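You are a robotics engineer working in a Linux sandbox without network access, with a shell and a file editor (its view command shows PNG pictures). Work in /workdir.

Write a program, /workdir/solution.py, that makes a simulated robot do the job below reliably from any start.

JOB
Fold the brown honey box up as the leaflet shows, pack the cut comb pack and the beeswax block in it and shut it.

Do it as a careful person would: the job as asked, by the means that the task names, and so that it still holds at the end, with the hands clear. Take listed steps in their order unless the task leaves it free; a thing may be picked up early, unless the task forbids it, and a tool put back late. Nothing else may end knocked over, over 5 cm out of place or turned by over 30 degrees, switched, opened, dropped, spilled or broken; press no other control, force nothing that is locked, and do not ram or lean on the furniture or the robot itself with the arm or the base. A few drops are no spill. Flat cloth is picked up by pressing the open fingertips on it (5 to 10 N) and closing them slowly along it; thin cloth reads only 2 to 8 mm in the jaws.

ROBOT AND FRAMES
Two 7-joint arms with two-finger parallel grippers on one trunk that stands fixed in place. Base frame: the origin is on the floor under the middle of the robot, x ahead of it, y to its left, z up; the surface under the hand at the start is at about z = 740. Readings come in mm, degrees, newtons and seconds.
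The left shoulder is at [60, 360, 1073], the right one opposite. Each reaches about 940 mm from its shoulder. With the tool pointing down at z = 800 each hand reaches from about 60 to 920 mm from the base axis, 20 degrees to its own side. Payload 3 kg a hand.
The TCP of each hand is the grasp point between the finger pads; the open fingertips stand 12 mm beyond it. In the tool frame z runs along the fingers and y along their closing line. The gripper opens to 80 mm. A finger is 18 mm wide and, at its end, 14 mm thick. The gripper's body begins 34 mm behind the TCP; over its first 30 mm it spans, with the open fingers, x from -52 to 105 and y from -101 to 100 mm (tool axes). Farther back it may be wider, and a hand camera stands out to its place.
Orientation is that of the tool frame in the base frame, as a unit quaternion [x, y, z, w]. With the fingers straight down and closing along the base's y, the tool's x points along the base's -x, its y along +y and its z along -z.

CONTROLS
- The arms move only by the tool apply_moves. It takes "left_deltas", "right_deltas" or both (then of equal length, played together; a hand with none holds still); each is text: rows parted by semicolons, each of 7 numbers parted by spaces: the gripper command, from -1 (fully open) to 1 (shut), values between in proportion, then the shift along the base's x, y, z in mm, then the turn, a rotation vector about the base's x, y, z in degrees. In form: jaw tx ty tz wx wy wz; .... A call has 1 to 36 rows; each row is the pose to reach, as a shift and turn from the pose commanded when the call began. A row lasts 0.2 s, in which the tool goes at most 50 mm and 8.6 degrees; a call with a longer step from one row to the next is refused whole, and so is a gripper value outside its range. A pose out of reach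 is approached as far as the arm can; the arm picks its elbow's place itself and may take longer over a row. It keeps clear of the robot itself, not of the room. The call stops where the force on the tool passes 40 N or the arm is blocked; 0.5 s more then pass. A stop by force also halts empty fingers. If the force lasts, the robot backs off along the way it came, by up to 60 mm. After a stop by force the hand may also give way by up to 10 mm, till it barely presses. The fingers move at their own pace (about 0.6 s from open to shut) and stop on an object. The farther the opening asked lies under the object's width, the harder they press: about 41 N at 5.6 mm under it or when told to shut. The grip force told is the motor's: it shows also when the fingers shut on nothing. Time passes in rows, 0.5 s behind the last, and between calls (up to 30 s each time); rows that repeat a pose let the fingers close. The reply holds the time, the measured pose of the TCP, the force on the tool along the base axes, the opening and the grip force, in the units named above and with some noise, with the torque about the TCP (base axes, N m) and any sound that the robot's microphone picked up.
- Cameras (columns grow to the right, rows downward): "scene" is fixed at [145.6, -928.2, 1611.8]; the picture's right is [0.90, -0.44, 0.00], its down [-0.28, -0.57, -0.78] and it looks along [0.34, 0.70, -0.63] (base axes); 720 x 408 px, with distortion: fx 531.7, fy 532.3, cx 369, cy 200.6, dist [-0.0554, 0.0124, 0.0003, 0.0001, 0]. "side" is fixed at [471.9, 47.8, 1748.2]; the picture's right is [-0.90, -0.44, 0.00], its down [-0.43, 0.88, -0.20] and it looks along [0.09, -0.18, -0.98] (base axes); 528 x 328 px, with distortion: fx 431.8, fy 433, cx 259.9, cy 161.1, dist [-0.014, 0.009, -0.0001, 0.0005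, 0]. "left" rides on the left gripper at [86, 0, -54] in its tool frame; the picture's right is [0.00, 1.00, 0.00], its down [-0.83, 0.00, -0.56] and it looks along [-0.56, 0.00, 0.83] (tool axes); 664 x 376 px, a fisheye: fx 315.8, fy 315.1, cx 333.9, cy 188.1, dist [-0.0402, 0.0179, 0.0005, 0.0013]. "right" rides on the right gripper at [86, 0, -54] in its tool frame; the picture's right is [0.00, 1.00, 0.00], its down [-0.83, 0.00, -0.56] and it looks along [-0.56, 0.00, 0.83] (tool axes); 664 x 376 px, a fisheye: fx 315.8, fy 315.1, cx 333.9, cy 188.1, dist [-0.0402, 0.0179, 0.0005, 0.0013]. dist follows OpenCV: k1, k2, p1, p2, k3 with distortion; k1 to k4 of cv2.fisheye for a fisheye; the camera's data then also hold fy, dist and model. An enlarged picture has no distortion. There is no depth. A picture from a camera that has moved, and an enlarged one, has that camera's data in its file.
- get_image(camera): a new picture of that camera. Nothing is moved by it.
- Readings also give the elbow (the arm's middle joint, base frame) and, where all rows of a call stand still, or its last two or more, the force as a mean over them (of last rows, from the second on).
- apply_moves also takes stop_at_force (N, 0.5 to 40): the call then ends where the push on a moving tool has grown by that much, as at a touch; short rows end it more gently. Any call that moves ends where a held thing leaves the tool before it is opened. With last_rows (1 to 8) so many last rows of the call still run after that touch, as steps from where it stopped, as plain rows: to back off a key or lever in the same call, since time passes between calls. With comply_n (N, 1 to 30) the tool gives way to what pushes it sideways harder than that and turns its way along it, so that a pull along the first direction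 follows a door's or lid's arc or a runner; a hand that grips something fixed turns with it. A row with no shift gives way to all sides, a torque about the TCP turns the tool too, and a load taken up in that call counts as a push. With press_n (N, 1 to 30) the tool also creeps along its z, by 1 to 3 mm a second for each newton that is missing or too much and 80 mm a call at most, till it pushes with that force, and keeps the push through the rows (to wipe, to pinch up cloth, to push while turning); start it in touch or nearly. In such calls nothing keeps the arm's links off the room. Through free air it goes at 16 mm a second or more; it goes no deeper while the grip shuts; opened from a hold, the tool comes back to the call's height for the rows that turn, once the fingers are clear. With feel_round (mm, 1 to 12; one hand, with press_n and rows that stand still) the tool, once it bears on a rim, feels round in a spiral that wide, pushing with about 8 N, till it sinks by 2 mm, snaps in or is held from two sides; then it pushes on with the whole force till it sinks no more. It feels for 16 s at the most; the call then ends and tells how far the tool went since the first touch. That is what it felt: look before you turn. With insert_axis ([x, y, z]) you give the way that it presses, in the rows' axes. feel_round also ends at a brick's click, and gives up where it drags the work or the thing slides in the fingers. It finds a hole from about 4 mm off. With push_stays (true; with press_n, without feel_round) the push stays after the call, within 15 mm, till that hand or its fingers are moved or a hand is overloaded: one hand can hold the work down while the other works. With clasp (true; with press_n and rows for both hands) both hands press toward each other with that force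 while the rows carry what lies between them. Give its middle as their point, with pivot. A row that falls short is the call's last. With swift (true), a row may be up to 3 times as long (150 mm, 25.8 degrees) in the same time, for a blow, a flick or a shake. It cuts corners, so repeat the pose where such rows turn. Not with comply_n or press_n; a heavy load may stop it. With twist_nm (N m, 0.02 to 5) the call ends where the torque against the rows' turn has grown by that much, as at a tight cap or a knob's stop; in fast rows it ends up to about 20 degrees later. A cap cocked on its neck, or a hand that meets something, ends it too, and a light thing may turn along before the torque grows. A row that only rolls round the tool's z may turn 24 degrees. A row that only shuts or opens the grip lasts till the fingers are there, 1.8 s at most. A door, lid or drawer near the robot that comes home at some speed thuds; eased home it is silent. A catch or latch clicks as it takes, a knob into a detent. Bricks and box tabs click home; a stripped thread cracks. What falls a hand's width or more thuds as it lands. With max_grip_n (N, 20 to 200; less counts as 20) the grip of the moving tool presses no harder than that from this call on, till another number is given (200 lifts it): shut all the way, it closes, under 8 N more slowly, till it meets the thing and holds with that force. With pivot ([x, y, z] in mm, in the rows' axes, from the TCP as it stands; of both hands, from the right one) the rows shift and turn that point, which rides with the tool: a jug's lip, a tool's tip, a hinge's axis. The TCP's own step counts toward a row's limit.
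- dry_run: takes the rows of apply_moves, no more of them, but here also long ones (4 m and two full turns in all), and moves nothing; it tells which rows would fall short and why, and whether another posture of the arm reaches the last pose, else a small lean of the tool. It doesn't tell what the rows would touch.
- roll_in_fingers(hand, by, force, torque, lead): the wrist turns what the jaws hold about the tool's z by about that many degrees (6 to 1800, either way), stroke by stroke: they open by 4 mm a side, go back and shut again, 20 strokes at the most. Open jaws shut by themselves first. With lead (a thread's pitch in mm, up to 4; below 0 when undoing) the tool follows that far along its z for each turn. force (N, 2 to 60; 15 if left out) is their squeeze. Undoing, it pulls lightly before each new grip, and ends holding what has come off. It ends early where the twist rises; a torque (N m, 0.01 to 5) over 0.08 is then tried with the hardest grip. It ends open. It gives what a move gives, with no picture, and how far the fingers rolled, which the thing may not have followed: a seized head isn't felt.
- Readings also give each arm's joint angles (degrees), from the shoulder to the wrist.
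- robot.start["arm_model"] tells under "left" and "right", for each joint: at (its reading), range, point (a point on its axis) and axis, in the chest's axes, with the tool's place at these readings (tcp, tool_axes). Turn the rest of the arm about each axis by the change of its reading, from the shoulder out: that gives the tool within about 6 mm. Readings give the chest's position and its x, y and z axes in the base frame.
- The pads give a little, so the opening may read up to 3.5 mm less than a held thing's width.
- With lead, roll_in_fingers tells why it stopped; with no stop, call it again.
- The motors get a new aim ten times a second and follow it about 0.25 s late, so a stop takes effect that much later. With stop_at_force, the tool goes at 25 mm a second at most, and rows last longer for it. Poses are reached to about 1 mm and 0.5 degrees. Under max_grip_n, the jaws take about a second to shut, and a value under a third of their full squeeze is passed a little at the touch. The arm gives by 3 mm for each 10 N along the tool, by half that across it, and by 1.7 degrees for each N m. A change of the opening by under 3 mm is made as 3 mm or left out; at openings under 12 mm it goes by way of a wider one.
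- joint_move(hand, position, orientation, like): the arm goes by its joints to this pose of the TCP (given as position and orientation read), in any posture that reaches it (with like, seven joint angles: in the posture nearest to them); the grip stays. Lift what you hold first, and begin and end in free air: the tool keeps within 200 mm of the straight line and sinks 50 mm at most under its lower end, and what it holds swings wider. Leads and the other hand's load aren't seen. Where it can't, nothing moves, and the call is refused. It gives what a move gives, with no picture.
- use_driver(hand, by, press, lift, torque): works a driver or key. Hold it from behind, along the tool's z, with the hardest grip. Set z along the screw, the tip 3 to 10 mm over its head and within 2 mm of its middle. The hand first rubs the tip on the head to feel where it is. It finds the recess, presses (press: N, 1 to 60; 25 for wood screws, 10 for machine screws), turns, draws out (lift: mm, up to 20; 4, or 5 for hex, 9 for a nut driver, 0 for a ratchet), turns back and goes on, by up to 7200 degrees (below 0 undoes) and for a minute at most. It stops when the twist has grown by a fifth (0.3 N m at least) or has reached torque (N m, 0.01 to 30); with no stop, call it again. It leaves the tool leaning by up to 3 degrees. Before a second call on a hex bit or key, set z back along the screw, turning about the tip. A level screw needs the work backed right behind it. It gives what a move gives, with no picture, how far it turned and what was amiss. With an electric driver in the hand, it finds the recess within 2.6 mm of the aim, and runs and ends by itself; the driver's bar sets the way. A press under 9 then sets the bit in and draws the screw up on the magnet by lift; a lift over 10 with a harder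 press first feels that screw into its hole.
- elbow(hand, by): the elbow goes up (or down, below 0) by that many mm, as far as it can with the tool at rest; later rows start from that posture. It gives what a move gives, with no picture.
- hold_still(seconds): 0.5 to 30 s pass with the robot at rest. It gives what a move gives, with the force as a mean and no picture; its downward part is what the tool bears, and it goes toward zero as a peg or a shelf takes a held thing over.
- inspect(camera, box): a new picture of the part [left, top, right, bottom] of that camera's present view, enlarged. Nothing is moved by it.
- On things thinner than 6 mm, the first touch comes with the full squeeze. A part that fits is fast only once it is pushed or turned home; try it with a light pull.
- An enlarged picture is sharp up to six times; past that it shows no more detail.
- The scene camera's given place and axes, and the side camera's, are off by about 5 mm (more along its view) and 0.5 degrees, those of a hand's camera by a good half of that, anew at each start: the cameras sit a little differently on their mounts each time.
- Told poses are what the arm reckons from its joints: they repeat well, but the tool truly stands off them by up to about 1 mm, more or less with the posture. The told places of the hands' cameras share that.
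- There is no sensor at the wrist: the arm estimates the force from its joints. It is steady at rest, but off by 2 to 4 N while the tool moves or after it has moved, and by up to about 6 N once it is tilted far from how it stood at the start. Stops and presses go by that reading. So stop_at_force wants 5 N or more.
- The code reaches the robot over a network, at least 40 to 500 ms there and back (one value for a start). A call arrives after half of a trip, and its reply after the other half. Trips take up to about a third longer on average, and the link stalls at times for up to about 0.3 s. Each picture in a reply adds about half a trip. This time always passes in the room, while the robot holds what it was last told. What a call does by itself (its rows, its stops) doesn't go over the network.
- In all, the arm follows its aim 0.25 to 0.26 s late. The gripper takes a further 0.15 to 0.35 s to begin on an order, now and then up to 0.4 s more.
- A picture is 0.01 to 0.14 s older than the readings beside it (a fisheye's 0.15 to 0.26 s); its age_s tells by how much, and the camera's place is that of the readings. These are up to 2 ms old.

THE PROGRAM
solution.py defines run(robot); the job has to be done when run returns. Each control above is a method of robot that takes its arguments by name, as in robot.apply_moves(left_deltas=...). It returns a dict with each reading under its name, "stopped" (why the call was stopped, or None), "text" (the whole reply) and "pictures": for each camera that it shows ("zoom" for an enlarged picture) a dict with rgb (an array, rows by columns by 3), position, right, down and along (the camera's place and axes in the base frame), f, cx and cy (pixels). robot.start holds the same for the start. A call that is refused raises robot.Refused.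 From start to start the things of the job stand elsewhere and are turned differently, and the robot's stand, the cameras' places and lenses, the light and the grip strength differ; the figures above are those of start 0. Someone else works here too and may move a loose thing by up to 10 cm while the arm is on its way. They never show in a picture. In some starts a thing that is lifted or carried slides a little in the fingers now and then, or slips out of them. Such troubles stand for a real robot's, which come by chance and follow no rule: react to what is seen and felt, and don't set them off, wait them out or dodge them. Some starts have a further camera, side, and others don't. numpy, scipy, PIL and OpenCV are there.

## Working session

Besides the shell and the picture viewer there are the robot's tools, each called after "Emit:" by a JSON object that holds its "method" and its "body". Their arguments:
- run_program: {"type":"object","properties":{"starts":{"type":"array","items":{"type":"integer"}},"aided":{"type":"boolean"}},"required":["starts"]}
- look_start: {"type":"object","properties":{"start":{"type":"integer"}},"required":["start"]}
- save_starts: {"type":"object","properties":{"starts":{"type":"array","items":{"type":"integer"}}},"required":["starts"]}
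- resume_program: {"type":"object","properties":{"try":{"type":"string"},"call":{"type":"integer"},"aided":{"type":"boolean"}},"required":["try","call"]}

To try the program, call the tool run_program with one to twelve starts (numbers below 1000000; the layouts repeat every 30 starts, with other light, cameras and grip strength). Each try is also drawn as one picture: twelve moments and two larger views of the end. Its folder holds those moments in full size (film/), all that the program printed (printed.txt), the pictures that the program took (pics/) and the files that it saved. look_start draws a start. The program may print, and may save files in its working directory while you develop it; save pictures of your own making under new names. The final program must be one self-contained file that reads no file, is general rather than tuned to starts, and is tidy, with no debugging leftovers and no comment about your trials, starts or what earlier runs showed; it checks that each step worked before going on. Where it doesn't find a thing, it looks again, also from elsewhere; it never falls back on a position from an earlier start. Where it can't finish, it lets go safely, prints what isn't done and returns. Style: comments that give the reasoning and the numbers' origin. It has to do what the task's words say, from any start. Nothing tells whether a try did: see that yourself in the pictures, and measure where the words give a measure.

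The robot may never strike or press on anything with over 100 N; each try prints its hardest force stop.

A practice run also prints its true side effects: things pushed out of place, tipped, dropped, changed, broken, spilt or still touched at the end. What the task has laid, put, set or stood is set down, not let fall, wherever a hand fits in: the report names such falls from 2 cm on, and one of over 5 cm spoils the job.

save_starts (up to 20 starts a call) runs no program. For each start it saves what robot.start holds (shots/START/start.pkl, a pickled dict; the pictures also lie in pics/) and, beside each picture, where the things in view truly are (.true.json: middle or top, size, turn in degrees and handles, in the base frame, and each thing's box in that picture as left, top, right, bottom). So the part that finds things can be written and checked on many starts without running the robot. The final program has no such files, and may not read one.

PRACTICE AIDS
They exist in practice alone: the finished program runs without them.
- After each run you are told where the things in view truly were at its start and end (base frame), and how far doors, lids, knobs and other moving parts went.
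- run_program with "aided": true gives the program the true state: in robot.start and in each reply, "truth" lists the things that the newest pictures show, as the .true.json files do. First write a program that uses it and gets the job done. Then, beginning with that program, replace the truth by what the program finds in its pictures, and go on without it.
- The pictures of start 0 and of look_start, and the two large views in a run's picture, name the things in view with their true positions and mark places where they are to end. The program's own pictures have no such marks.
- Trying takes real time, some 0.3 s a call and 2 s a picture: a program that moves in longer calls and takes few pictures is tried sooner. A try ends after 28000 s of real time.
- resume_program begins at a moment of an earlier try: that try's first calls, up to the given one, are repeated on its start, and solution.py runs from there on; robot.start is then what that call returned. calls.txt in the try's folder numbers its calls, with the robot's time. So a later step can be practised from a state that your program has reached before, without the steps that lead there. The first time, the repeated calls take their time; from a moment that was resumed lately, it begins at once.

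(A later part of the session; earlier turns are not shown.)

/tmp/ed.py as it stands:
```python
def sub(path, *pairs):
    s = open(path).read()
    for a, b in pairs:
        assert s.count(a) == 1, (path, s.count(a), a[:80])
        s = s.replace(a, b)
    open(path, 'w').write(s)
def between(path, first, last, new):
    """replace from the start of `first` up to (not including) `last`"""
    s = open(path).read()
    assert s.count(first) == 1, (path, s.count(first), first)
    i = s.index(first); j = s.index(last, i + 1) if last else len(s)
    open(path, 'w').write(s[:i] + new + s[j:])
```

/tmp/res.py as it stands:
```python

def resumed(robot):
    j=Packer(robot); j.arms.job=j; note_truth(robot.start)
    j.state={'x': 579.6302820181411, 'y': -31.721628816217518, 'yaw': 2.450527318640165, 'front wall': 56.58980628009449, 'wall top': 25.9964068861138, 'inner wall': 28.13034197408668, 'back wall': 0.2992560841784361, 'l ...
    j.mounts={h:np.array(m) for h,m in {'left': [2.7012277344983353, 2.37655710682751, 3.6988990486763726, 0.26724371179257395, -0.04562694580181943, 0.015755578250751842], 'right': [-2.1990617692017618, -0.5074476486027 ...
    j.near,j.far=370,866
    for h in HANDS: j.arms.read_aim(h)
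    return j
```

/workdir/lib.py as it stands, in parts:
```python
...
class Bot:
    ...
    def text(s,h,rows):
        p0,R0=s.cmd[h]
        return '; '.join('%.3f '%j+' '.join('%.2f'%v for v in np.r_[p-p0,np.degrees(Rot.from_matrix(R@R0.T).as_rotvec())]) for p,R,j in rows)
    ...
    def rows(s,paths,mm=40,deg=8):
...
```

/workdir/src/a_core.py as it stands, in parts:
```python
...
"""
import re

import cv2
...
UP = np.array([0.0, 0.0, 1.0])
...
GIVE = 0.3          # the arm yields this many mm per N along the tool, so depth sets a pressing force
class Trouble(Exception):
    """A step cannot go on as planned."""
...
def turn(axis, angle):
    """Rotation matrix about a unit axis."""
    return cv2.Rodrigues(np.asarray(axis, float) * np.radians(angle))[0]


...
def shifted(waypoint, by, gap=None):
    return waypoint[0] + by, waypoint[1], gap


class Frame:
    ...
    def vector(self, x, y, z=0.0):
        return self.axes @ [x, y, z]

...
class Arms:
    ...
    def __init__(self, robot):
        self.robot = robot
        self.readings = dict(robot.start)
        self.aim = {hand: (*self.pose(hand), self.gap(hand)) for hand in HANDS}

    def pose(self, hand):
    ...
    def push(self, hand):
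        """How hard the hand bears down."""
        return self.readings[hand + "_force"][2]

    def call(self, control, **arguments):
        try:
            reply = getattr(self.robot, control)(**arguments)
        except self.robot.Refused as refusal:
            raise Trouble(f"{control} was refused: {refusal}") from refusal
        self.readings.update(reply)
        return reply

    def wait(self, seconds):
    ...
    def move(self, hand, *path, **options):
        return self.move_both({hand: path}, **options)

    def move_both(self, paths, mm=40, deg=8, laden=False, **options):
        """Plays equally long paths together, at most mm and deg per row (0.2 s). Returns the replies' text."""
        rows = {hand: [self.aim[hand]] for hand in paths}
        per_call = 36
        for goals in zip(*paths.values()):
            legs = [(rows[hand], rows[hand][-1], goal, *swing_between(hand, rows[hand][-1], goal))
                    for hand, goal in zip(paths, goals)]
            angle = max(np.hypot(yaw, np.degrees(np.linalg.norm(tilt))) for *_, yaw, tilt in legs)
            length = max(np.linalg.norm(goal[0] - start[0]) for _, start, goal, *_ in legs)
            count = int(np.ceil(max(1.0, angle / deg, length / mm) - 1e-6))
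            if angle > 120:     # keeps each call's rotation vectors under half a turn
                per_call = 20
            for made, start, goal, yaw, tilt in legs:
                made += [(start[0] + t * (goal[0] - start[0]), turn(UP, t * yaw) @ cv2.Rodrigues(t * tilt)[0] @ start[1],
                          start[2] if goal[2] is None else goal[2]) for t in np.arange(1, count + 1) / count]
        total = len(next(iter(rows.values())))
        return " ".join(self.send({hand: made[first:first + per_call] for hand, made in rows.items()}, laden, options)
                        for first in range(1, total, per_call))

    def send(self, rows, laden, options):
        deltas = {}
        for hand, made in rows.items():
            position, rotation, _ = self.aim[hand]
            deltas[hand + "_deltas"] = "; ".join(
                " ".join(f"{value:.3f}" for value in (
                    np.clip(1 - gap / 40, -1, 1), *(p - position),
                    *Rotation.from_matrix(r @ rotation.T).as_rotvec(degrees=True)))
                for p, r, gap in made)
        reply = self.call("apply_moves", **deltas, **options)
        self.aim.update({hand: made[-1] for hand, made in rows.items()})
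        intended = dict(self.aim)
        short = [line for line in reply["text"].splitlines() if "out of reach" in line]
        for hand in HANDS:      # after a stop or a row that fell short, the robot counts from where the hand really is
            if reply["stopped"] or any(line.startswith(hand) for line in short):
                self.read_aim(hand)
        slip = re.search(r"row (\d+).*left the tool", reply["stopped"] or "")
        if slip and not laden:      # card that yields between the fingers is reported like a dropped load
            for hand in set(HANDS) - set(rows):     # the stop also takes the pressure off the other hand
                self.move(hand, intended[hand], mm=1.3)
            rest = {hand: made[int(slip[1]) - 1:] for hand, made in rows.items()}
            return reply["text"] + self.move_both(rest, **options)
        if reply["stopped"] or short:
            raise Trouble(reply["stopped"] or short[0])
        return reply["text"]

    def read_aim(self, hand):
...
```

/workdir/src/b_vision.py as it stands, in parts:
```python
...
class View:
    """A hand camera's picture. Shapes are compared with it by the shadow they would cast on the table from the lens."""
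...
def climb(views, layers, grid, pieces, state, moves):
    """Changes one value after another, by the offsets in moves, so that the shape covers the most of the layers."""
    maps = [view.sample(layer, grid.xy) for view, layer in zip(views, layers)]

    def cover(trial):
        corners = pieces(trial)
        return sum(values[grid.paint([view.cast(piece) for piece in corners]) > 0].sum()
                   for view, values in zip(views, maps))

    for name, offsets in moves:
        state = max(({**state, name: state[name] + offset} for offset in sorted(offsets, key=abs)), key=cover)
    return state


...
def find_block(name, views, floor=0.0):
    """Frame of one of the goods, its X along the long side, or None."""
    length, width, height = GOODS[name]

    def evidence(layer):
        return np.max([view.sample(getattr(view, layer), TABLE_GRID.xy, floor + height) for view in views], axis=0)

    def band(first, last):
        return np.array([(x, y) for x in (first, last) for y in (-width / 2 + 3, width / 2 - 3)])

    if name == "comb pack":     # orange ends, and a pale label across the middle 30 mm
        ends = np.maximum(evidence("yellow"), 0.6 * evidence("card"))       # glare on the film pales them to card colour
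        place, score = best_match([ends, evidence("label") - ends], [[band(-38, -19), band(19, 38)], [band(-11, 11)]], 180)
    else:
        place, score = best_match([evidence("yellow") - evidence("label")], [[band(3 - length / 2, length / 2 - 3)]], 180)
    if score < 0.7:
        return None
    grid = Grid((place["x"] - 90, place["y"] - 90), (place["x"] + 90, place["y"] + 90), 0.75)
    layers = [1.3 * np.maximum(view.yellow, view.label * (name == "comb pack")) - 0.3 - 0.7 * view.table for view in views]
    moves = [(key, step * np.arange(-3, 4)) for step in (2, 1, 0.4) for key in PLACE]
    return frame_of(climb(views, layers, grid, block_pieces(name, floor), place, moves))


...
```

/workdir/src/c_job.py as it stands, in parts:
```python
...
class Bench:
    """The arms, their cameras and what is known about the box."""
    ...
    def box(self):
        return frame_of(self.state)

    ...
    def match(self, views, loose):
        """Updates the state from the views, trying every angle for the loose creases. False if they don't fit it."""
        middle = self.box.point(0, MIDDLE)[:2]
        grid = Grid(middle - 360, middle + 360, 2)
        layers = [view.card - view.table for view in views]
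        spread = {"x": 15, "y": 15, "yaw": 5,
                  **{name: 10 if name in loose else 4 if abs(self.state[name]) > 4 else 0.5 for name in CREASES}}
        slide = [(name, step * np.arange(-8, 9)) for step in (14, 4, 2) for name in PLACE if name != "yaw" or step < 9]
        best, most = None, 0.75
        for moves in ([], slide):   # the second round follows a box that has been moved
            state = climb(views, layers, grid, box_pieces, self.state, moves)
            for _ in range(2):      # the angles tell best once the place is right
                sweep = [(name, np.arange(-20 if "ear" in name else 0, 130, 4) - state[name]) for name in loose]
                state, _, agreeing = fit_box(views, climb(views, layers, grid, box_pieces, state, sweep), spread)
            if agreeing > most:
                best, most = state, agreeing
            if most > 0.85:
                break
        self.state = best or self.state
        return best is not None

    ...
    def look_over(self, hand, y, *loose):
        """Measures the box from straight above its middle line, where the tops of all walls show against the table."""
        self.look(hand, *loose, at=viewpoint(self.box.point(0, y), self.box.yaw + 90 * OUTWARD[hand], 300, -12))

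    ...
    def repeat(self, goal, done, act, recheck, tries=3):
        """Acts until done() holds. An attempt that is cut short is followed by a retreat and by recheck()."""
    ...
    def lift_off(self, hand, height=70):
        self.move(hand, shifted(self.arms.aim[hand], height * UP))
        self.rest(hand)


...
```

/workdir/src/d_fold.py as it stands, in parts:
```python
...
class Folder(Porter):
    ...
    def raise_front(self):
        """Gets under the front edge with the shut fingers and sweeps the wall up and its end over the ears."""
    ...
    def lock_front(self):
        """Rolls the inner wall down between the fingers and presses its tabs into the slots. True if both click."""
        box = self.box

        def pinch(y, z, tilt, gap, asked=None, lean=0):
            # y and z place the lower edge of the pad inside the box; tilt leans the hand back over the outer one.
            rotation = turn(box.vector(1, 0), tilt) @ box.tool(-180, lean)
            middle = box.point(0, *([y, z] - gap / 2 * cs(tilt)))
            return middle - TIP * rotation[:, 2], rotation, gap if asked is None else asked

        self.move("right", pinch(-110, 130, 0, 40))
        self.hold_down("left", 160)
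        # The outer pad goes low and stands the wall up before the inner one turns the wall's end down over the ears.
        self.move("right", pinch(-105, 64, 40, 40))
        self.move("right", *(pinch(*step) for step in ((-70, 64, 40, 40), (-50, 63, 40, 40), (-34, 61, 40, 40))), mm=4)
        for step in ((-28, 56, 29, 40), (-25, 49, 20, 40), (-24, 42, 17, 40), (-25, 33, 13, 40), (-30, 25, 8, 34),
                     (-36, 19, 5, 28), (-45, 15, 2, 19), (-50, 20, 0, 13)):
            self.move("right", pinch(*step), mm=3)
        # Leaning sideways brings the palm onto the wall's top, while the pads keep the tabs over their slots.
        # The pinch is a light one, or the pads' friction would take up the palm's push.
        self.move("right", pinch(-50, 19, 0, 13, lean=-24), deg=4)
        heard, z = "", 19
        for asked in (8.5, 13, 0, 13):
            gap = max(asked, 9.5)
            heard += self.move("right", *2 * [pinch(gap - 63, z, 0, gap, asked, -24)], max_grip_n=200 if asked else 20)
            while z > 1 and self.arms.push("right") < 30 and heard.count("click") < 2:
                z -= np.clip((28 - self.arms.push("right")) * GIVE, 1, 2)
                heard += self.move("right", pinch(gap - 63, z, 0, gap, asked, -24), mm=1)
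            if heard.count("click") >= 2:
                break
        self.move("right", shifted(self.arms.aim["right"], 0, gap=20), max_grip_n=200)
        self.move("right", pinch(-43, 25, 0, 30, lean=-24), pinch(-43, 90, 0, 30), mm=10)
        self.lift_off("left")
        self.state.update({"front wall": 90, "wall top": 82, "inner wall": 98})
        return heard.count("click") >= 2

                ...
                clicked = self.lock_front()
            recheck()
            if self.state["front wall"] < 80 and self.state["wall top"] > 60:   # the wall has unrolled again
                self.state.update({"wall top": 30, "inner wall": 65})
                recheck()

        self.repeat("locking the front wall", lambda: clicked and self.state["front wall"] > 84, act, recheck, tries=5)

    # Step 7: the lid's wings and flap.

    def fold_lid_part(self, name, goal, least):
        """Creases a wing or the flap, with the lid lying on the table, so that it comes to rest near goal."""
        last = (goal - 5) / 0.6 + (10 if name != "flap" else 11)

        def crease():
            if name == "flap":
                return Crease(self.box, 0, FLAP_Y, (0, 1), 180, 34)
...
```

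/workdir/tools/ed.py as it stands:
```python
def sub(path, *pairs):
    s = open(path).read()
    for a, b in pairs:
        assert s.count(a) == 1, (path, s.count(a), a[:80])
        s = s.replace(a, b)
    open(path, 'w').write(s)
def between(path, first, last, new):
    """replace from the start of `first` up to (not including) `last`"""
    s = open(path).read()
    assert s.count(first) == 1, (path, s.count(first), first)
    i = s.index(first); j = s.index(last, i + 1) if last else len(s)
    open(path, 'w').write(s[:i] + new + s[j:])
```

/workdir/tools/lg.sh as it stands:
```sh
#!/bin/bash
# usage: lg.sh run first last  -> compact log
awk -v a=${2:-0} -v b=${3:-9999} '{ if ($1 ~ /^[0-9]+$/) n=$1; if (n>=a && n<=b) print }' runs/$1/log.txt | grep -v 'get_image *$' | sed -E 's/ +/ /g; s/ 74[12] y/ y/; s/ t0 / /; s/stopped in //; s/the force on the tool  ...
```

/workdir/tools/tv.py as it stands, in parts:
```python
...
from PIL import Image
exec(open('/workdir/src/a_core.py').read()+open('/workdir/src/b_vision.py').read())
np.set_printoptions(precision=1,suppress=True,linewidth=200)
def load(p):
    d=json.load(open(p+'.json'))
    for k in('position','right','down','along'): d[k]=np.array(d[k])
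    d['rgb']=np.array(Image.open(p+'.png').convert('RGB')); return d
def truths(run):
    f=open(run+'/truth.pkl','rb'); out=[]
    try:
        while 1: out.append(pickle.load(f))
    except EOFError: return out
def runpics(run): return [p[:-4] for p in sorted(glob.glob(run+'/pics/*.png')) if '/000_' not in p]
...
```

```bash
cd /workdir; tools/lg.sh 051_start8 14 99 190 | sed -E 's/lock_front://; s/box [-0-9]* [-0-9]* //'
```

```text
 14 543.0 1049 y2.5 LF25 R(0.5 -63.8 18.1)(0.5 -45.5 18.7) g18.3 f3.3 F(4 -4 4) iw=105 rfe=90 fw=90 
 15 544.5 1049 743 y2.5 t1 R(0.2 -62.2 20.4)(0.1 -51.0 20.4) g11.2 f3.5 F(1 -2 -1) iw=116 wt=59 ls=88 rs=88 bw=1 STOP row 2 (right hand): the held thing left the tool;
 16 546.6 1049 743 y2.5 t1 L(-39.0 161.9 3.0)(41.0 161.6 3.0) g80.0 f0.0 F(-2 4 25) wt=56 
 17 547.4 1049 y2.5 t1 LF25 R(0.3 -62.6 20.7)(0.3 -50.2 20.7) g12.4 f3.4 F(4 -4 -0) 
 18 549.2 1052 y2.8 t1 LF25 R(-1.5 -62.5 20.0)(-1.4 -50.1 20.0) g12.4 f3.1 F(1 -4 2) iw=117 wt=55 fw=91 bw=0 
 19 550.2 1056 y2.8 LF25 R(-1.1 -62.3 19.2)(-1.1 -53.6 19.2) g8.7 f36.2 F(4 -3 1) iw=122 wt=58 
 20 551.3 1059 y2.8 R(-1.3 -63.0 18.9)(-1.2 -54.3 18.9) g8.7 f35.1 F(2 0 0) iw=121 STOP row 1 (right hand): the held thing left the tool; the commanded pose is now the
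 21 553.3 1059 y2.8 L(-39.0 161.4 2.9)(41.0 160.6 3.1) g80.0 f0.1 F(-0 4 24) 
 22 554.3 1059 y2.8 LF24 R(-1.4 -63.1 19.0)(-1.3 -54.4 18.9) g8.7 f35.3 F(-1 -4 4) wt=59 
 23 555.3 1059 y2.8 LF24 R(-1.3 -63.1 18.9)(-1.2 -54.4 18.9) g8.7 f35.6 F(-4 -4 10) iw=120 
 24 556.3 1059 y2.8 LF23 R(-1.3 -63.1 18.8)(-1.2 -54.4 18.8) g8.7 f36.4 F(-5 -5 14) 
 25 557.3 1059 y2.8 LF23 R(-1.2 -63.1 18.8)(-1.1 -54.4 18.8) g8.7 f35.8 F(-8 -6 20) 
 26 558.3 1059 y2.8 LF23 R(-1.1 -63.0 18.8)(-1.0 -54.3 18.8) g8.7 f35.8 F(-9 -7 26) 
 27 559.1 1059 y2.8 LF23 R(-1.0 -63.0 18.8)(-0.9 -54.3 18.8) g8.7 f35.7 F(-10 -7 29) wt=60 
 28 559.9 1059 y2.8 LF22 R(-1.0 -63.0 18.7)(-0.9 -54.3 18.7) g8.7 f36.1 F(-12 -8 32) 
 29 561.4 1056 y2.8 LF23 R(0.2 -63.2 13.7)(0.3 -49.6 13.6) g13.6 f3.2 F(-4 -4 17) iw=107 wt=66 
 30 562.4 1059 y2.8 LF23 R(0.4 -63.2 12.7)(0.5 -49.6 12.7) g13.6 f3.3 F(-5 -6 20) iw=104 wt=69 
 31 563.4 1059 y2.8 LF23 R(0.8 -63.4 11.6)(0.8 -49.5 11.6) g13.9 f4.5 F(-7 -6 23) iw=103 wt=70 
 32 564.4 1059 y2.8 LF23 R(0.9 -63.3 11.4)(0.9 -49.7 11.4) g13.6 f4.7 F(-6 -5 23) 
 33 565.4 1059 y2.8 LF22 R(1.2 -63.2 10.8)(1.2 -49.3 10.7) g13.9 f4.7 F(-9 -6 28) 
 34 566.4 1056 y2.8 LF23 R(1.4 -63.5 10.5)(1.3 -52.0 10.6) g11.5 f14.4 F(-9 -6 26) iw=106 wt=71 fw=90 
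 35 567.9 1056 y2.8 LF23 R(1.7 -63.6 10.0)(1.9 -49.0 10.0) g14.6 f2.5 F(-7 -4 23) iw=108 wt=70 lfe=91 rfe=91 fw=91 
 36 568.9 1062 y2.8 LF23 R(1.8 -65.6 9.8)(2.1 -46.1 10.0) g19.5 f0.1 F(-5 -3 22) wt=69 
 37 572.3 1063 y2.8 LF25 R(-1.3 -72.0 89.3)(-1.0 -42.6 89.5) g29.4 f0.0 F(2 -1 0) iw=71 wt=40 lfe=89 rfe=88 fw=58 
 38 573.4 lift_off:646 y3.2 L(-39.0 162.3 63.5)(41.0 161.0 63.3) g80.0 f0.0 F(2 1 1) ls=87 
 39 575.8 rest:518 y3.2 L(-180.1 374.2 228.5)(-100.3 369.9 228.9) g80.0 f0.1 F(2 0 3) rs=86 [ 79 -74 -69 153 -65 85 -36] [ 48 29 -21 118 18 36 13]
 40 579.2 rest:523 y3.2 joint_move [ 13 -26 -9 159 -6 46 -81] [ 48 29 -21 118 18 36 13]
 41 583.2 view:511 y3.2 R(38.8 -32.7 203.8)(-41.2 -31.3 203.8) g80.0 f0.0 F(0 -0 -1) 
 SEE 580.7 -32.2 y2.8 err(-0.3 0.8 -0.4) fw=57/58 wt=82/40 iw=98/71 rs=86/86 rfe=84/88 rbe=128/77 ls=88/87 lfe=120/89 lbe=122/78 ag 0.87 0.87 True
```

```bash
cd /workdir; cat > /tmp/p2.py <<'EOF'
exec(open('tools/ed.py').read())
between('src/d_fold.py', '''        # Leaning sideways brings the palm onto''', '''        self.move("right", pinch(-43, 25''', '''        # Leaning sideways brings the palm onto the wall's top, while the pads keep the tabs over their slots.
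        self.move("right", pinch(-50, 17, 0, 13, lean=-20), deg=4)
        for z in (12, 10, 8, 6):
            self.move("right", pinch(-50, z, 0, 13, lean=-20), mm=1)
            if self.arms.push("right") > 12:
                break
        position, rotation, _ = pinch(-53.3, z, 0, 9.5, lean=-20)
        heard = self.move("right", (position, rotation, 0), max_grip_n=20)
        # The pads' friction would take up a straight push. Rolling about them levers the palm down instead.
        for roll in range(2, 22, 2):
            position = position + np.clip((self.arms.push("right") - 21) * GIVE, -0.7, 2) * UP
            heard += self.move("right", (position, turn(box.vector(0, 1), roll) @ rotation, 0), deg=1)
            if heard.count("click") >= 2:
                break
        heard += self.move("right", shifted(self.arms.aim["right"], UP, gap=20), max_grip_n=200)
''')
sub('src/d_fold.py', ('''        self.move("right", pinch(-43, 25, 0, 30, lean=-24)''', '''        heard += self.move("right", pinch(-43, 27, 0, 30, lean=-30)'''), ('(-45, 15, 2, 19), (-50, 20, 0, 13))', '(-45, 14, 2, 19), (-50, 17, 0, 13))'))
EOF
python3 /tmp/p2.py; cat > exp/e31.py <<'EOF'
def run(robot):
    j=resumed(robot)
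    class Abort(Exception): pass
    mv=j.move; seen=[]
    def move(hand,*p,**k):
        if k.get('deg')==4 and not seen:
            seen.append(1); mv(hand,shifted(j.arms.aim[hand],0,gap=25)); mv(hand,shifted(j.arms.aim[hand],80*UP),mm=8); raise Abort
        return mv(hand,*p,**k)
    j.move=move
    try:
        try: j.lock_front()
        except Abort: j.lift_off('left')
        j.state.update({"front wall":58,"wall top": 35, "inner wall": 65}); j.look_over("right", -20, "front wall")
        print(j.lock_front()); j.look_over("right", -20, "front wall")
    except Trouble as e: print(e)
EOF
./mkd /tmp/res.py exp/e31.py
```

```text
(no output)
```

Emit:
{"method": "resume_program", "body": {"try": "048_start8", "call": 234, "aided": true}}

```text
start 8: the program ran to its end; ended at 612 s after 58 calls; force stops 1, the hardest at 40 N; side effects: honey box roll is still touched; honey box lid is still touched; picture: runs/052_start8/film.png
truly, at the start (base frame, mm): brown honey box middle [639.0, 39.0, 741.0], turned 140.0 degrees; cut comb pack middle [649.0, 354.0, 750.0], turned -29.0 degrees; brown honey box inside top [638.0, 38.0, 743.0], turned 140.0 degrees; beeswax block middle [573.0, -238.0, 748.0], turned 68.0 degrees; brown honey box right side middle [564.0, 103.0, 741.0], turned to 0.0 degrees (shut 90.0, open 0.0); brown honey box right front ear middle [620.0, 168.0, 741.0], turned to -0.0 degrees (shut 90.0, open 0.0); brown honey box right back ear middle [511.0, 39.0, 741.0], turned to 0.0 degrees (shut 90.0, open 0.0); brown honey box right lid wing middle [467.0, -29.0, 741.0], turned to 0.0 degrees (shut 90.0, open 0.0); brown honey box front wall middle [693.0, 103.0, 741.0], turned to -0.0 degrees (shut 90.0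, open 0.0); brown honey box wall top middle [709.0, 122.0, 741.0], turned to -0.0 degrees (shut 90.0, open 0.0); brown honey box back wall middle [586.0, -24.0, 741.0], turned to -0.0 degrees (shut 90.0, open 0.0); brown honey box inner wall middle [725.0, 141.0, 741.0], turned to 0.0 degrees (shut 90.0, open 0.0); brown honey box left lid wing middle [601.0, -143.0, 741.0], turned to 0.0 degrees (shut 90.0, open 0.0); brown honey box lid middle [536.0, -84.0, 741.0], turned to -0.0 degrees (shut 90.0, open 0.0); brown honey box left back ear middle [661.0, -87.0, 741.0], turned to 0.0 degrees (shut 90.0, open 0.0); brown honey box lid flap middle [488.0, -140.0, 741.0], turned to 0.0 degrees (shut 90.0, open 0.0)
truly, at the end (base frame, mm): brown honey box middle [587.0, -33.0, 742.0], turned 4.0 degrees; cut comb pack middle [470.0, -402.0, 750.0], turned -90.0 degrees; brown honey box inside top [587.0, -31.0, 743.0], turned 4.0 degrees; beeswax block middle [600.0, -398.0, 748.0], turned 92.0 degrees; brown honey box inner wall middle [590.0, -87.0, 764.0], turned to 97.8 degrees (shut 90.0, open 0.0); brown honey box front wall middle [591.0, -94.0, 763.0], turned to 89.4 degrees (shut 90.0, open 0.0); brown honey box lid middle [576.0, 128.0, 741.0], turned to 0.2 degrees (shut 90.0, open 0.0); brown honey box wall top middle [591.0, -91.0, 785.0], turned to 81.1 degrees (shut 90.0, open 0.0); brown honey box left front ear middle [541.0, -94.0, 764.0], turned to 89.5 degrees (shut 90.0, open 0.0); brown honey box lid flap middle [571.0, 201.0, 742.0], turned to 0.2 degrees (shut 90.0, open 0.0); brown honey box back wall middle [581.0, 50.0, 742.0], turned to -0.3 degrees (shut 90.0, open 0.0); brown honey box right lid wing middle [663.0, 137.0, 742.0],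 turned to 1.4 degrees (shut 90.0, open 0.0); brown honey box left lid wing middle [488.0, 125.0, 742.0], turned to 0.3 degrees (shut 90.0, open 0.0); brown honey box left side middle [510.0, -38.0, 763.0], turned to 88.8 degrees (shut 90.0, open 0.0); brown honey box right side middle [663.0, -28.0, 763.0], turned to 88.8 degrees (shut 90.0, open 0.0); brown honey box right back ear middle [635.0, 34.0, 764.0], turned to 77.2 degrees (shut 90.0, open 0.0)
truly, parts that move: brown honey box right side turns from 90 (shut) to 0 (open) degrees: 0 at the start, 0 to 88.8 on the way, 88.8 at the end; brown honey box right front ear turns from 90 (shut) to 0 (open) degrees: -0 at the start, -0 to 99.3 on the way, 88.2 at the end; brown honey box right back ear turns from 90 (shut) to 0 (open) degrees: 0 at the start, 0 to 77.3 on the way, 77.2 at the end; brown honey box right lid wing turns from 90 (shut) to 0 (open) degrees: 0 at the start, 0 to 2.4 on the way, 1.4 at the end; brown honey box front wall turns from 90 (shut) to 0 (open) degrees: -0 at the start, -0 to 92.1 on the way, 89.4 at the end; brown honey box wall top turns from 90 (shut) to 0 (open) degrees: -0 at the start, -0 to 81.1 on the way, 81.1 at the end; brown honey box back wall turns from 90 (shut) to 0 (open) degrees: -0 at the start, -0.9 to 1.1 on the way, -0.3 at the end; brown honey box inner wall turns from 90 (shut) to 0 (open) degrees: 0 at the start, 0 to 118.9 on the way, 97.8 at the end
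stopped in row 1 (left hand): the force on the tool passed its limit at 40 N (the readings are from after the stop); the commanded pose is now the measured one
```

```bash
cd /workdir; tools/lg.sh 052_start8 17 99 170 | sed -E 's/lock_front://; s/box [-0-9]* [-0-9]* //'
```

```text
 17 548.3 1049 y2.5 L(-38.4 160.2 2.9)(41.6 159.9 2.9) g80.0 f0.0 F(-5 7 23) iw=104 wt=61 
 18 549.1 1049 y2.5 LF23 R(1.2 -63.3 14.9)(1.3 -45.9 15.5) g17.4 f3.1 F(1 -0 1) 
 19 550.6 1049 y2.5 t1 R(0.9 -62.9 17.1)(1.0 -50.8 17.1) g12.1 f2.7 F(1 -0 -1) iw=114 fw=90 ls=88 rs=88 bw=1 STOP row 2 (right hand): the held thin
 20 552.6 1049 743 y2.5 t1 L(-38.4 160.1 2.9)(41.6 159.8 2.9) g80.0 f0.1 F(-4 7 23) wt=60 
 21 553.4 1049 743 y2.5 t1 LF23 R(0.9 -62.9 17.5)(1.0 -50.8 17.5) g12.1 f2.8 F(2 -0 -1) 
 22 554.6 1051 y2.5 LF23 R(0.9 -68.7 18.2)(0.9 -43.6 18.2) g25.1 f1.5 F(3 1 -1) iw=106 wt=53 lfe=89 rfe=89 fw=88 bw=0 
 23 557.2 1051 y2.5 LF22 R(0.5 -68.9 97.8)(0.5 -43.8 97.6) g25.1 f0.1 F(2 -2 -2) iw=66 wt=35 rfe=88 fw=58 
 24 558.4 lift_off:646 y2.5 L(-39.3 160.4 63.9)(40.7 160.1 63.9) g80.0 f0.1 F(1 0 2) 
 25 560.8 rest:518 y2.5 L(-183.1 370.1 228.8)(-103.2 366.4 229.0) g80.0 f0.0 F(1 -0 1) ls=87 rs=86 [ 79 -75 -70 153 -65 86 -36] [ 51 28 -24 118 18 37 13]
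 26 564.2 rest:523 y2.5 joint_move [ 14 -26 -9 159 -6 47 -81] [ 51 28 -24 118 18 37 13]
 27 567.4 view:511 y2.5 R(40.9 -32.5 205.1)(-39.1 -32.2 205.4) g80.0 f0.1 F(2 -1 -0) 
 SEE 578.8 -30.6 y2.3 err(-0.1 1.4 -0.2) fw=57/58 wt=34/35 iw=64/66 rs=87/86 rfe=84/88 rbe=128/77 ls=87/87 lfe=120/89 lbe=122/78 ag 0.97 0.99 True
 29 571.0 1042 y2.5 R(-0.0 -148.6 130.8)(0.2 -108.6 130.8) g40.0 f0.1 F(3 -0 0) 
 30 573.6 hold_down:642 y2.5 L(-39.7 161.2 6.1)(40.3 161.1 5.7) g80.0 f0.1 F(1 2 4) 
 31 576.0 hold_down:643 y2.5 L(-38.9 161.3 2.7)(40.8 161.2 2.7) g79.7 f0.0 F(-5 4 22) 
 32 577.6 1045 y2.5 LF22 R(-0.4 -134.2 39.4)(-0.1 -103.6 65.1) g40.0 f0.0 F(1 -1 -1) 
 33 582.2 1046 y2.5 LF23 R(-0.0 -64.4 38.3)(0.5 -33.5 63.7) g40.0 f0.1 F(1 -3 4) wt=34 lfe=90 fw=89 
 34 583.2 1049 743 y2.5 t1 LF20 R(-0.0 -62.5 37.7)(0.1 -27.3 57.2) g40.3 f0.9 F(2 -2 -1) iw=65 lfe=91 fw=90 bw=1 
 35 584.3 1049 y2.5 t1 LF21 R(0.2 -62.6 36.3)(0.5 -24.7 50.1) g40.3 f1.4 F(1 -5 -1) fw=91 bw=0 
 36 585.3 1049 y2.5 LF21 R(0.6 -62.9 33.0)(1.0 -24.3 44.7) g40.3 f1.9 F(0 -6 4) iw=66 wt=35 
 37 586.5 1049 y2.5 LF21 R(0.7 -63.1 26.3)(0.8 -23.9 35.4) g40.3 f1.1 F(0 -5 3) iw=76 wt=39 
 38 588.1 1049 y2.8 LF21 R(-0.6 -62.9 22.1)(-0.2 -29.2 26.8) g34.1 f1.2 F(1 -2 3) iw=87 wt=44 fw=90 
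 39 589.6 1049 y2.8 LF20 R(-1.1 -63.0 17.6)(-0.8 -34.9 20.1) g28.2 f1.5 F(1 -3 1) iw=98 wt=48 lfe=90 fw=88 
 40 591.4 1049 y2.5 R(-0.4 -63.6 16.5)(-0.3 -45.0 17.1) g18.6 f1.9 F(3 -1 -1) iw=108 wt=54 fw=89 rs=87 STOP row 2 (right hand): the held thing left
 41 593.4 1049 y2.5 L(-39.2 160.9 2.6)(40.8 160.8 2.6) g80.0 f0.1 F(-4 7 21) 
 42 594.2 1049 y2.5 LF21 R(-1.2 -63.3 14.5)(-1.1 -44.7 15.1) g18.6 f1.7 F(3 2 1) iw=109 
 43 595.7 1049 743 y2.5 t1 LF20 R(-1.4 -63.0 16.6)(-1.4 -50.0 16.6) g13.0 f1.8 F(3 1 -2) iw=117 wt=55 fw=90 ls=88 rs=88 
 44 597.3 1051 y2.8 LF20 R(-2.5 -63.4 17.2)(-2.5 -50.4 17.2) g13.0 f2.4 F(-1 -0 1) 
 45 598.9 1053 y2.5 LF20 R(-1.5 -63.4 13.5)(-1.5 -50.4 13.5) g13.0 f2.2 F(0 0 2) iw=118 wt=56 
 46 599.9 1053 y2.5 LF19 R(-1.3 -63.6 12.0)(-1.3 -50.6 12.0) g13.0 f2.5 F(-0 -1 6) iw=117 
 47 600.9 1053 y2.5 LF20 R(-1.1 -63.6 11.5)(-1.1 -50.6 11.5) g13.0 f2.0 F(2 -2 7) 
 48 601.9 1053 y2.5 LF20 R(-0.9 -63.4 10.7)(-0.9 -50.1 10.6) g13.3 f3.2 F(-0 -3 9) wt=57 
 49 603.2 1057 y2.5 LF19 R(-0.5 -63.2 10.3)(-0.5 -54.2 10.3) g9.0 f24.5 F(-3 -4 11) iw=119 wt=60 fw=91 
 50 604.2 1061 y2.5 LF19 R(-0.7 -63.2 10.3)(-0.7 -54.2 10.3) g9.0 f24.6 F(-4 -4 12) 
 51 605.2 1061 y2.5 LF19 R(-0.3 -63.2 10.5)(-0.3 -54.2 10.5) g9.0 f23.7 F(-3 -6 16) iw=118 wt=61 
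 52 606.2 1061 y2.8 LF18 R(-1.6 -63.1 10.8)(-1.6 -54.1 10.7) g9.0 f24.7 F(-6 -7 18) wt=62 fw=90 
 53 607.2 1061 y2.8 t1 LF19 R(-1.5 -63.2 11.3)(-1.4 -54.2 11.3) g9.0 f24.1 F(-8 -7 19) iw=115 wt=64 rlw=1 
 54 608.2 1061 743 y2.8 t1 LF20 R(-1.4 -63.3 12.3)(-1.4 -54.3 12.2) g9.0 f24.7 F(-8 -9 22) iw=112 wt=68 
 55 609.2 1061 744 y2.8 t2 LF21 R(-1.2 -63.4 13.4)(-1.2 -54.1 13.4) g9.3 f25.1 F(-9 -7 22) iw=106 wt=74 rlw=2 
 56 610.2 1061 744 y2.8 t2 LF22 R(-1.4 -63.4 14.7)(-1.4 -54.1 14.7) g9.3 f25.7 F(-3 -5 24) iw=102 wt=78 ls=89 rs=89 
 57 611.2 1061 744 y3.2 t2 LF23 R(-3.7 -63.4 17.1)(-3.7 -54.1 17.1) g9.3 f26.6 F(-4 -5 26) iw=101 wt=80 bw=-1 l=1 heard: click, click
 58 612.2 1064 y3.9 R(-5.9 -64.5 19.4)(-5.5 -44.4 19.6) g20.1 f0.0 F(2 -0 4) iw=98 wt=81 fw=89 bw=0 l=0 rlw=1 STOP row 1 (left hand):  at 40 N 
```

```bash
cd /workdir; cat > /tmp/p3.py <<'EOF'
exec(open('tools/ed.py').read())
sub('src/a_core.py', ('import re\n', 'import itertools\nimport re\n'),
('''        self.readings = dict(robot.start)
''', '''        self.readings = dict(robot.start)
        self.clicks = 0     # how many have been heard so far
'''),
('''        self.readings.update(reply)
''', '''        self.readings.update(reply)
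        self.clicks += sum(line.count("click") for line in reply["text"].splitlines() if line.startswith("heard"))
'''),
('''        return self.move_both({hand: path}, **options)''', '''        self.move_both({hand: path}, **options)'''),
(''' per row (0.2 s). Returns the replies' text."""''', ''' per row (0.2 s)."""'''),
('''        return " ".join(self.send({hand: made[first:first + per_call] for hand, made in rows.items()}, laden, options)
                        for first in range(1, total, per_call))
''', '''        for first in range(1, total, per_call):
            self.send({hand: made[first:first + per_call] for hand, made in rows.items()}, laden, options)
'''),
('''            rest = {hand: made[int(slip[1]) - 1:] for hand, made in rows.items()}
            return reply["text"] + self.move_both(rest, **options)
        if reply["stopped"] or short:
            raise Trouble(reply["stopped"] or short[0])
        return reply["text"]
''', '''            self.move_both({hand: made[int(slip[1]) - 1:] for hand, made in rows.items()}, **options)
        elif reply["stopped"] or short:
            raise Trouble(reply["stopped"] or short[0])
'''))
sub('src/b_vision.py',
('''    """Changes one value after another, by the offsets in moves, so that the shape covers the most of the layers."""''',
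 '''    """Makes the shape cover the most of the layers. Each move names values and the offsets to try on them."""'''),
('''    for name, offsets in moves:
        state = max(({**state, name: state[name] + offset} for offset in sorted(offsets, key=abs)), key=cover)
''', '''    for move in moves:
        changes = sorted(itertools.product(*move.values()), key=np.linalg.norm)     # a tie goes to the least change
        state = max(({**state, **{name: state[name] + by for name, by in zip(move, change)}} for change in changes), key=cover)
'''),
('''[(key, step * np.arange(-3, 4)) for step''', '''[{key: step * np.arange(-3, 4)} for step'''))
sub('src/c_job.py',
('''[(name, step * np.arange(-8, 9)) for step''', '''[{name: step * np.arange(-8, 9)} for step'''),
('''                sweep = [(name, np.arange(-20 if "ear" in name else 0, 130, 4) - state[name]) for name in loose]
''', '''                sweep = [{name: np.arange(-20 if "ear" in name else 0, 130, 4) - state[name]} for name in loose]
                if "lid" in loose:      # either of these creases can stand in for the other, so they are tried together
                    sweep = [{name: np.arange(0, 100, 6) - state[name] for name in ("back wall", "lid")}] + sweep
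'''))
between('src/d_fold.py', '''        heard = self.move("right", (position, rotation, 0), max_grip_n=20)''', '''    # Step 7: the lid''', '''        self.move("right", (position, rotation, 0), max_grip_n=20)
        # The pads' friction would take up a straight push. Rolling about them levers the palm down instead.
        for roll in range(2, 22, 2):
            position = position + np.clip((self.arms.push("right") - 21) * GIVE, -0.7, 2) * UP
            self.move("right", (position, turn(box.vector(0, 1), roll) @ rotation, 0), deg=1)
            if self.arms.clicks >= 2:   # takes the strain off first, or the box jumps when the pads let go
                self.move("right", (position + 2 * UP, turn(box.vector(0, 1), max(roll - 6, 0)) @ rotation, 0), deg=1)
                break
        self.move("right", shifted(self.arms.aim["right"], 0, gap=20), max_grip_n=200)
        self.move("right", pinch(-43, 27, 0, 30, lean=-30), pinch(-43, 90, 0, 30), mm=10)
        self.lift_off("left")

    def fold_front(self):
        def recheck():
            self.look_over("right", -20, "front wall")
            if self.state["front wall"] < 80 and self.state["wall top"] > 60:   # the wall has unrolled again
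                self.state.update({"wall top": 35, "inner wall": 65})
                recheck()

        def act():
            if self.state["front wall"] < 40:
                self.raise_front()
            else:
                self.lock_front()
            recheck()

        self.arms.clicks = 0    # each of the two tabs clicks as it goes home
        self.repeat("locking the front wall", lambda: self.arms.clicks >= 2 and self.state["front wall"] > 84,
                    act, recheck, tries=7)

''')
sub('src/d_fold.py', (''' presses its tabs into the slots. True if both click."""''', ''' presses its tabs into the slots."""'''),
('''            self.move("right", pinch(*step), mm=3)
''', '''            self.move("right", pinch(*step), mm=3)
        self.state.update({"front wall": 90, "wall top": 82, "inner wall": 98})
'''))
EOF
python3 /tmp/p3.py; grep -h -B1 -A1 "click" runs/02[68]*/printed.txt | head -8 | cut -c1-100
cat > tools/t_lid.py <<'EOF'
exec(open('/workdir/tools/tv.py').read()); exec(open('/workdir/src/c_job.py').read())
def looks(run):
    f=open(run+'/looks.pkl','rb'); out=[]
    try:
        while 1: out.append(pickle.load(f))
    except EOFError: return out
_fit=fit_box; AG=[]
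def fit_box(*a,**k):
    r=_fit(*a,**k); AG.append('%.2f'%r[2]); return r
for run in sys.argv[1:]:
    tt=truths(run); T={t[0]:t for t in tt}; P=dict(zip([t[0] for t in tt],runpics(run)))
    for n,before,loose,after,mounts,nv in looks(run):
        if 'back wall' not in loose or nv>1: continue
        tr=T[n][3]; B=Bench.__new__(Bench); B.state=dict(before); AG.clear(); t0=time.time()
        if abs(before['y']-tr['brown honey box']['centre'][1])>30: continue
        ok=B.match([View(load(P[n]),mounts[T[n][1]])],('back wall','lid','flap'))
        print(run[-7:],n,loose,' '.join('%s=%.0f/%.0f'%(k,B.state[k],tr[v]['now']) for k,v in (('back wall','back wall'),('lid','lid'),('flap','lid flap'))),ok,*AG,'%.1fs'%(time.time()-t0))
EOF
python3 tools/t_lid.py runs/048_start{5,0,13,16,10}
```

```text
_start5 342 ('back wall',) back wall=9/8 lid=4/6 flap=70/73 True 0.96 0.97 0.7s
_start5 357 ('back wall',) back wall=13/11 lid=7/9 flap=70/73 True 0.97 0.96 0.7s
_start5 369 ('back wall',) back wall=40/38 lid=11/12 flap=72/73 True 0.98 0.99 0.9s
_start5 427 ('lid', 'back wall') back wall=89/87 lid=97/93 flap=56/87 True 0.94 0.92 0.6s
_start0 389 ('back wall',) back wall=13/11 lid=3/5 flap=60/70 True 0.78 0.98 0.6s
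_start0 401 ('back wall',) back wall=29/28 lid=24/25 flap=55/57 True 1.03 1.04 0.6s
_start0 457 ('lid', 'back wall') back wall=88/87 lid=97/95 flap=60/84 True 0.91 0.86 0.6s
start13 352 ('back wall',) back wall=13/11 lid=2/3 flap=71/74 True 0.97 0.97 0.6s
start13 364 ('back wall',) back wall=16/14 lid=38/39 flap=61/42 True 0.88 0.89 0.6s
start13 376 ('back wall',) back wall=22/21 lid=40/41 flap=40/42 True 0.97 0.94 0.6s
start13 427 ('lid', 'back wall') back wall=23/23 lid=40/41 flap=44/43 True 0.85 0.85 0.7s
start16 361 ('back wall',) back wall=18/16 lid=-1/0 flap=72/75 True 0.98 0.98 0.6s
start16 373 ('back wall',) back wall=46/42 lid=2/6 flap=-11/-12 True 1.02 1.01 0.6s
start16 429 ('lid', 'back wall') back wall=88/52 lid=92/53 flap=87/-16 False 0.63 0.56 0.57 0.56 1.4s
start16 459 ('lid', 'back wall') back wall=88/52 lid=92/54 flap=87/-16 False 0.47 0.49 0.47 0.49 2.0s
start16 475 ('lid', 'back wall') back wall=88/52 lid=92/54 flap=87/-16 False 0.66 0.71 0.66 0.71 1.9s
start16 496 ('lid', 'back wall') back wall=56/52 lid=49/54 flap=87/-16 False 0.63 0.45 0.50 0.47 1.4s
start10 458 ('back wall',) back wall=12/10 lid=2/4 flap=4/68 True 0.94 0.97 0.6s
start10 470 ('back wall',) back wall=44/41 lid=5/8 flap=-16/-16 True 0.98 0.99 0.6s
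```

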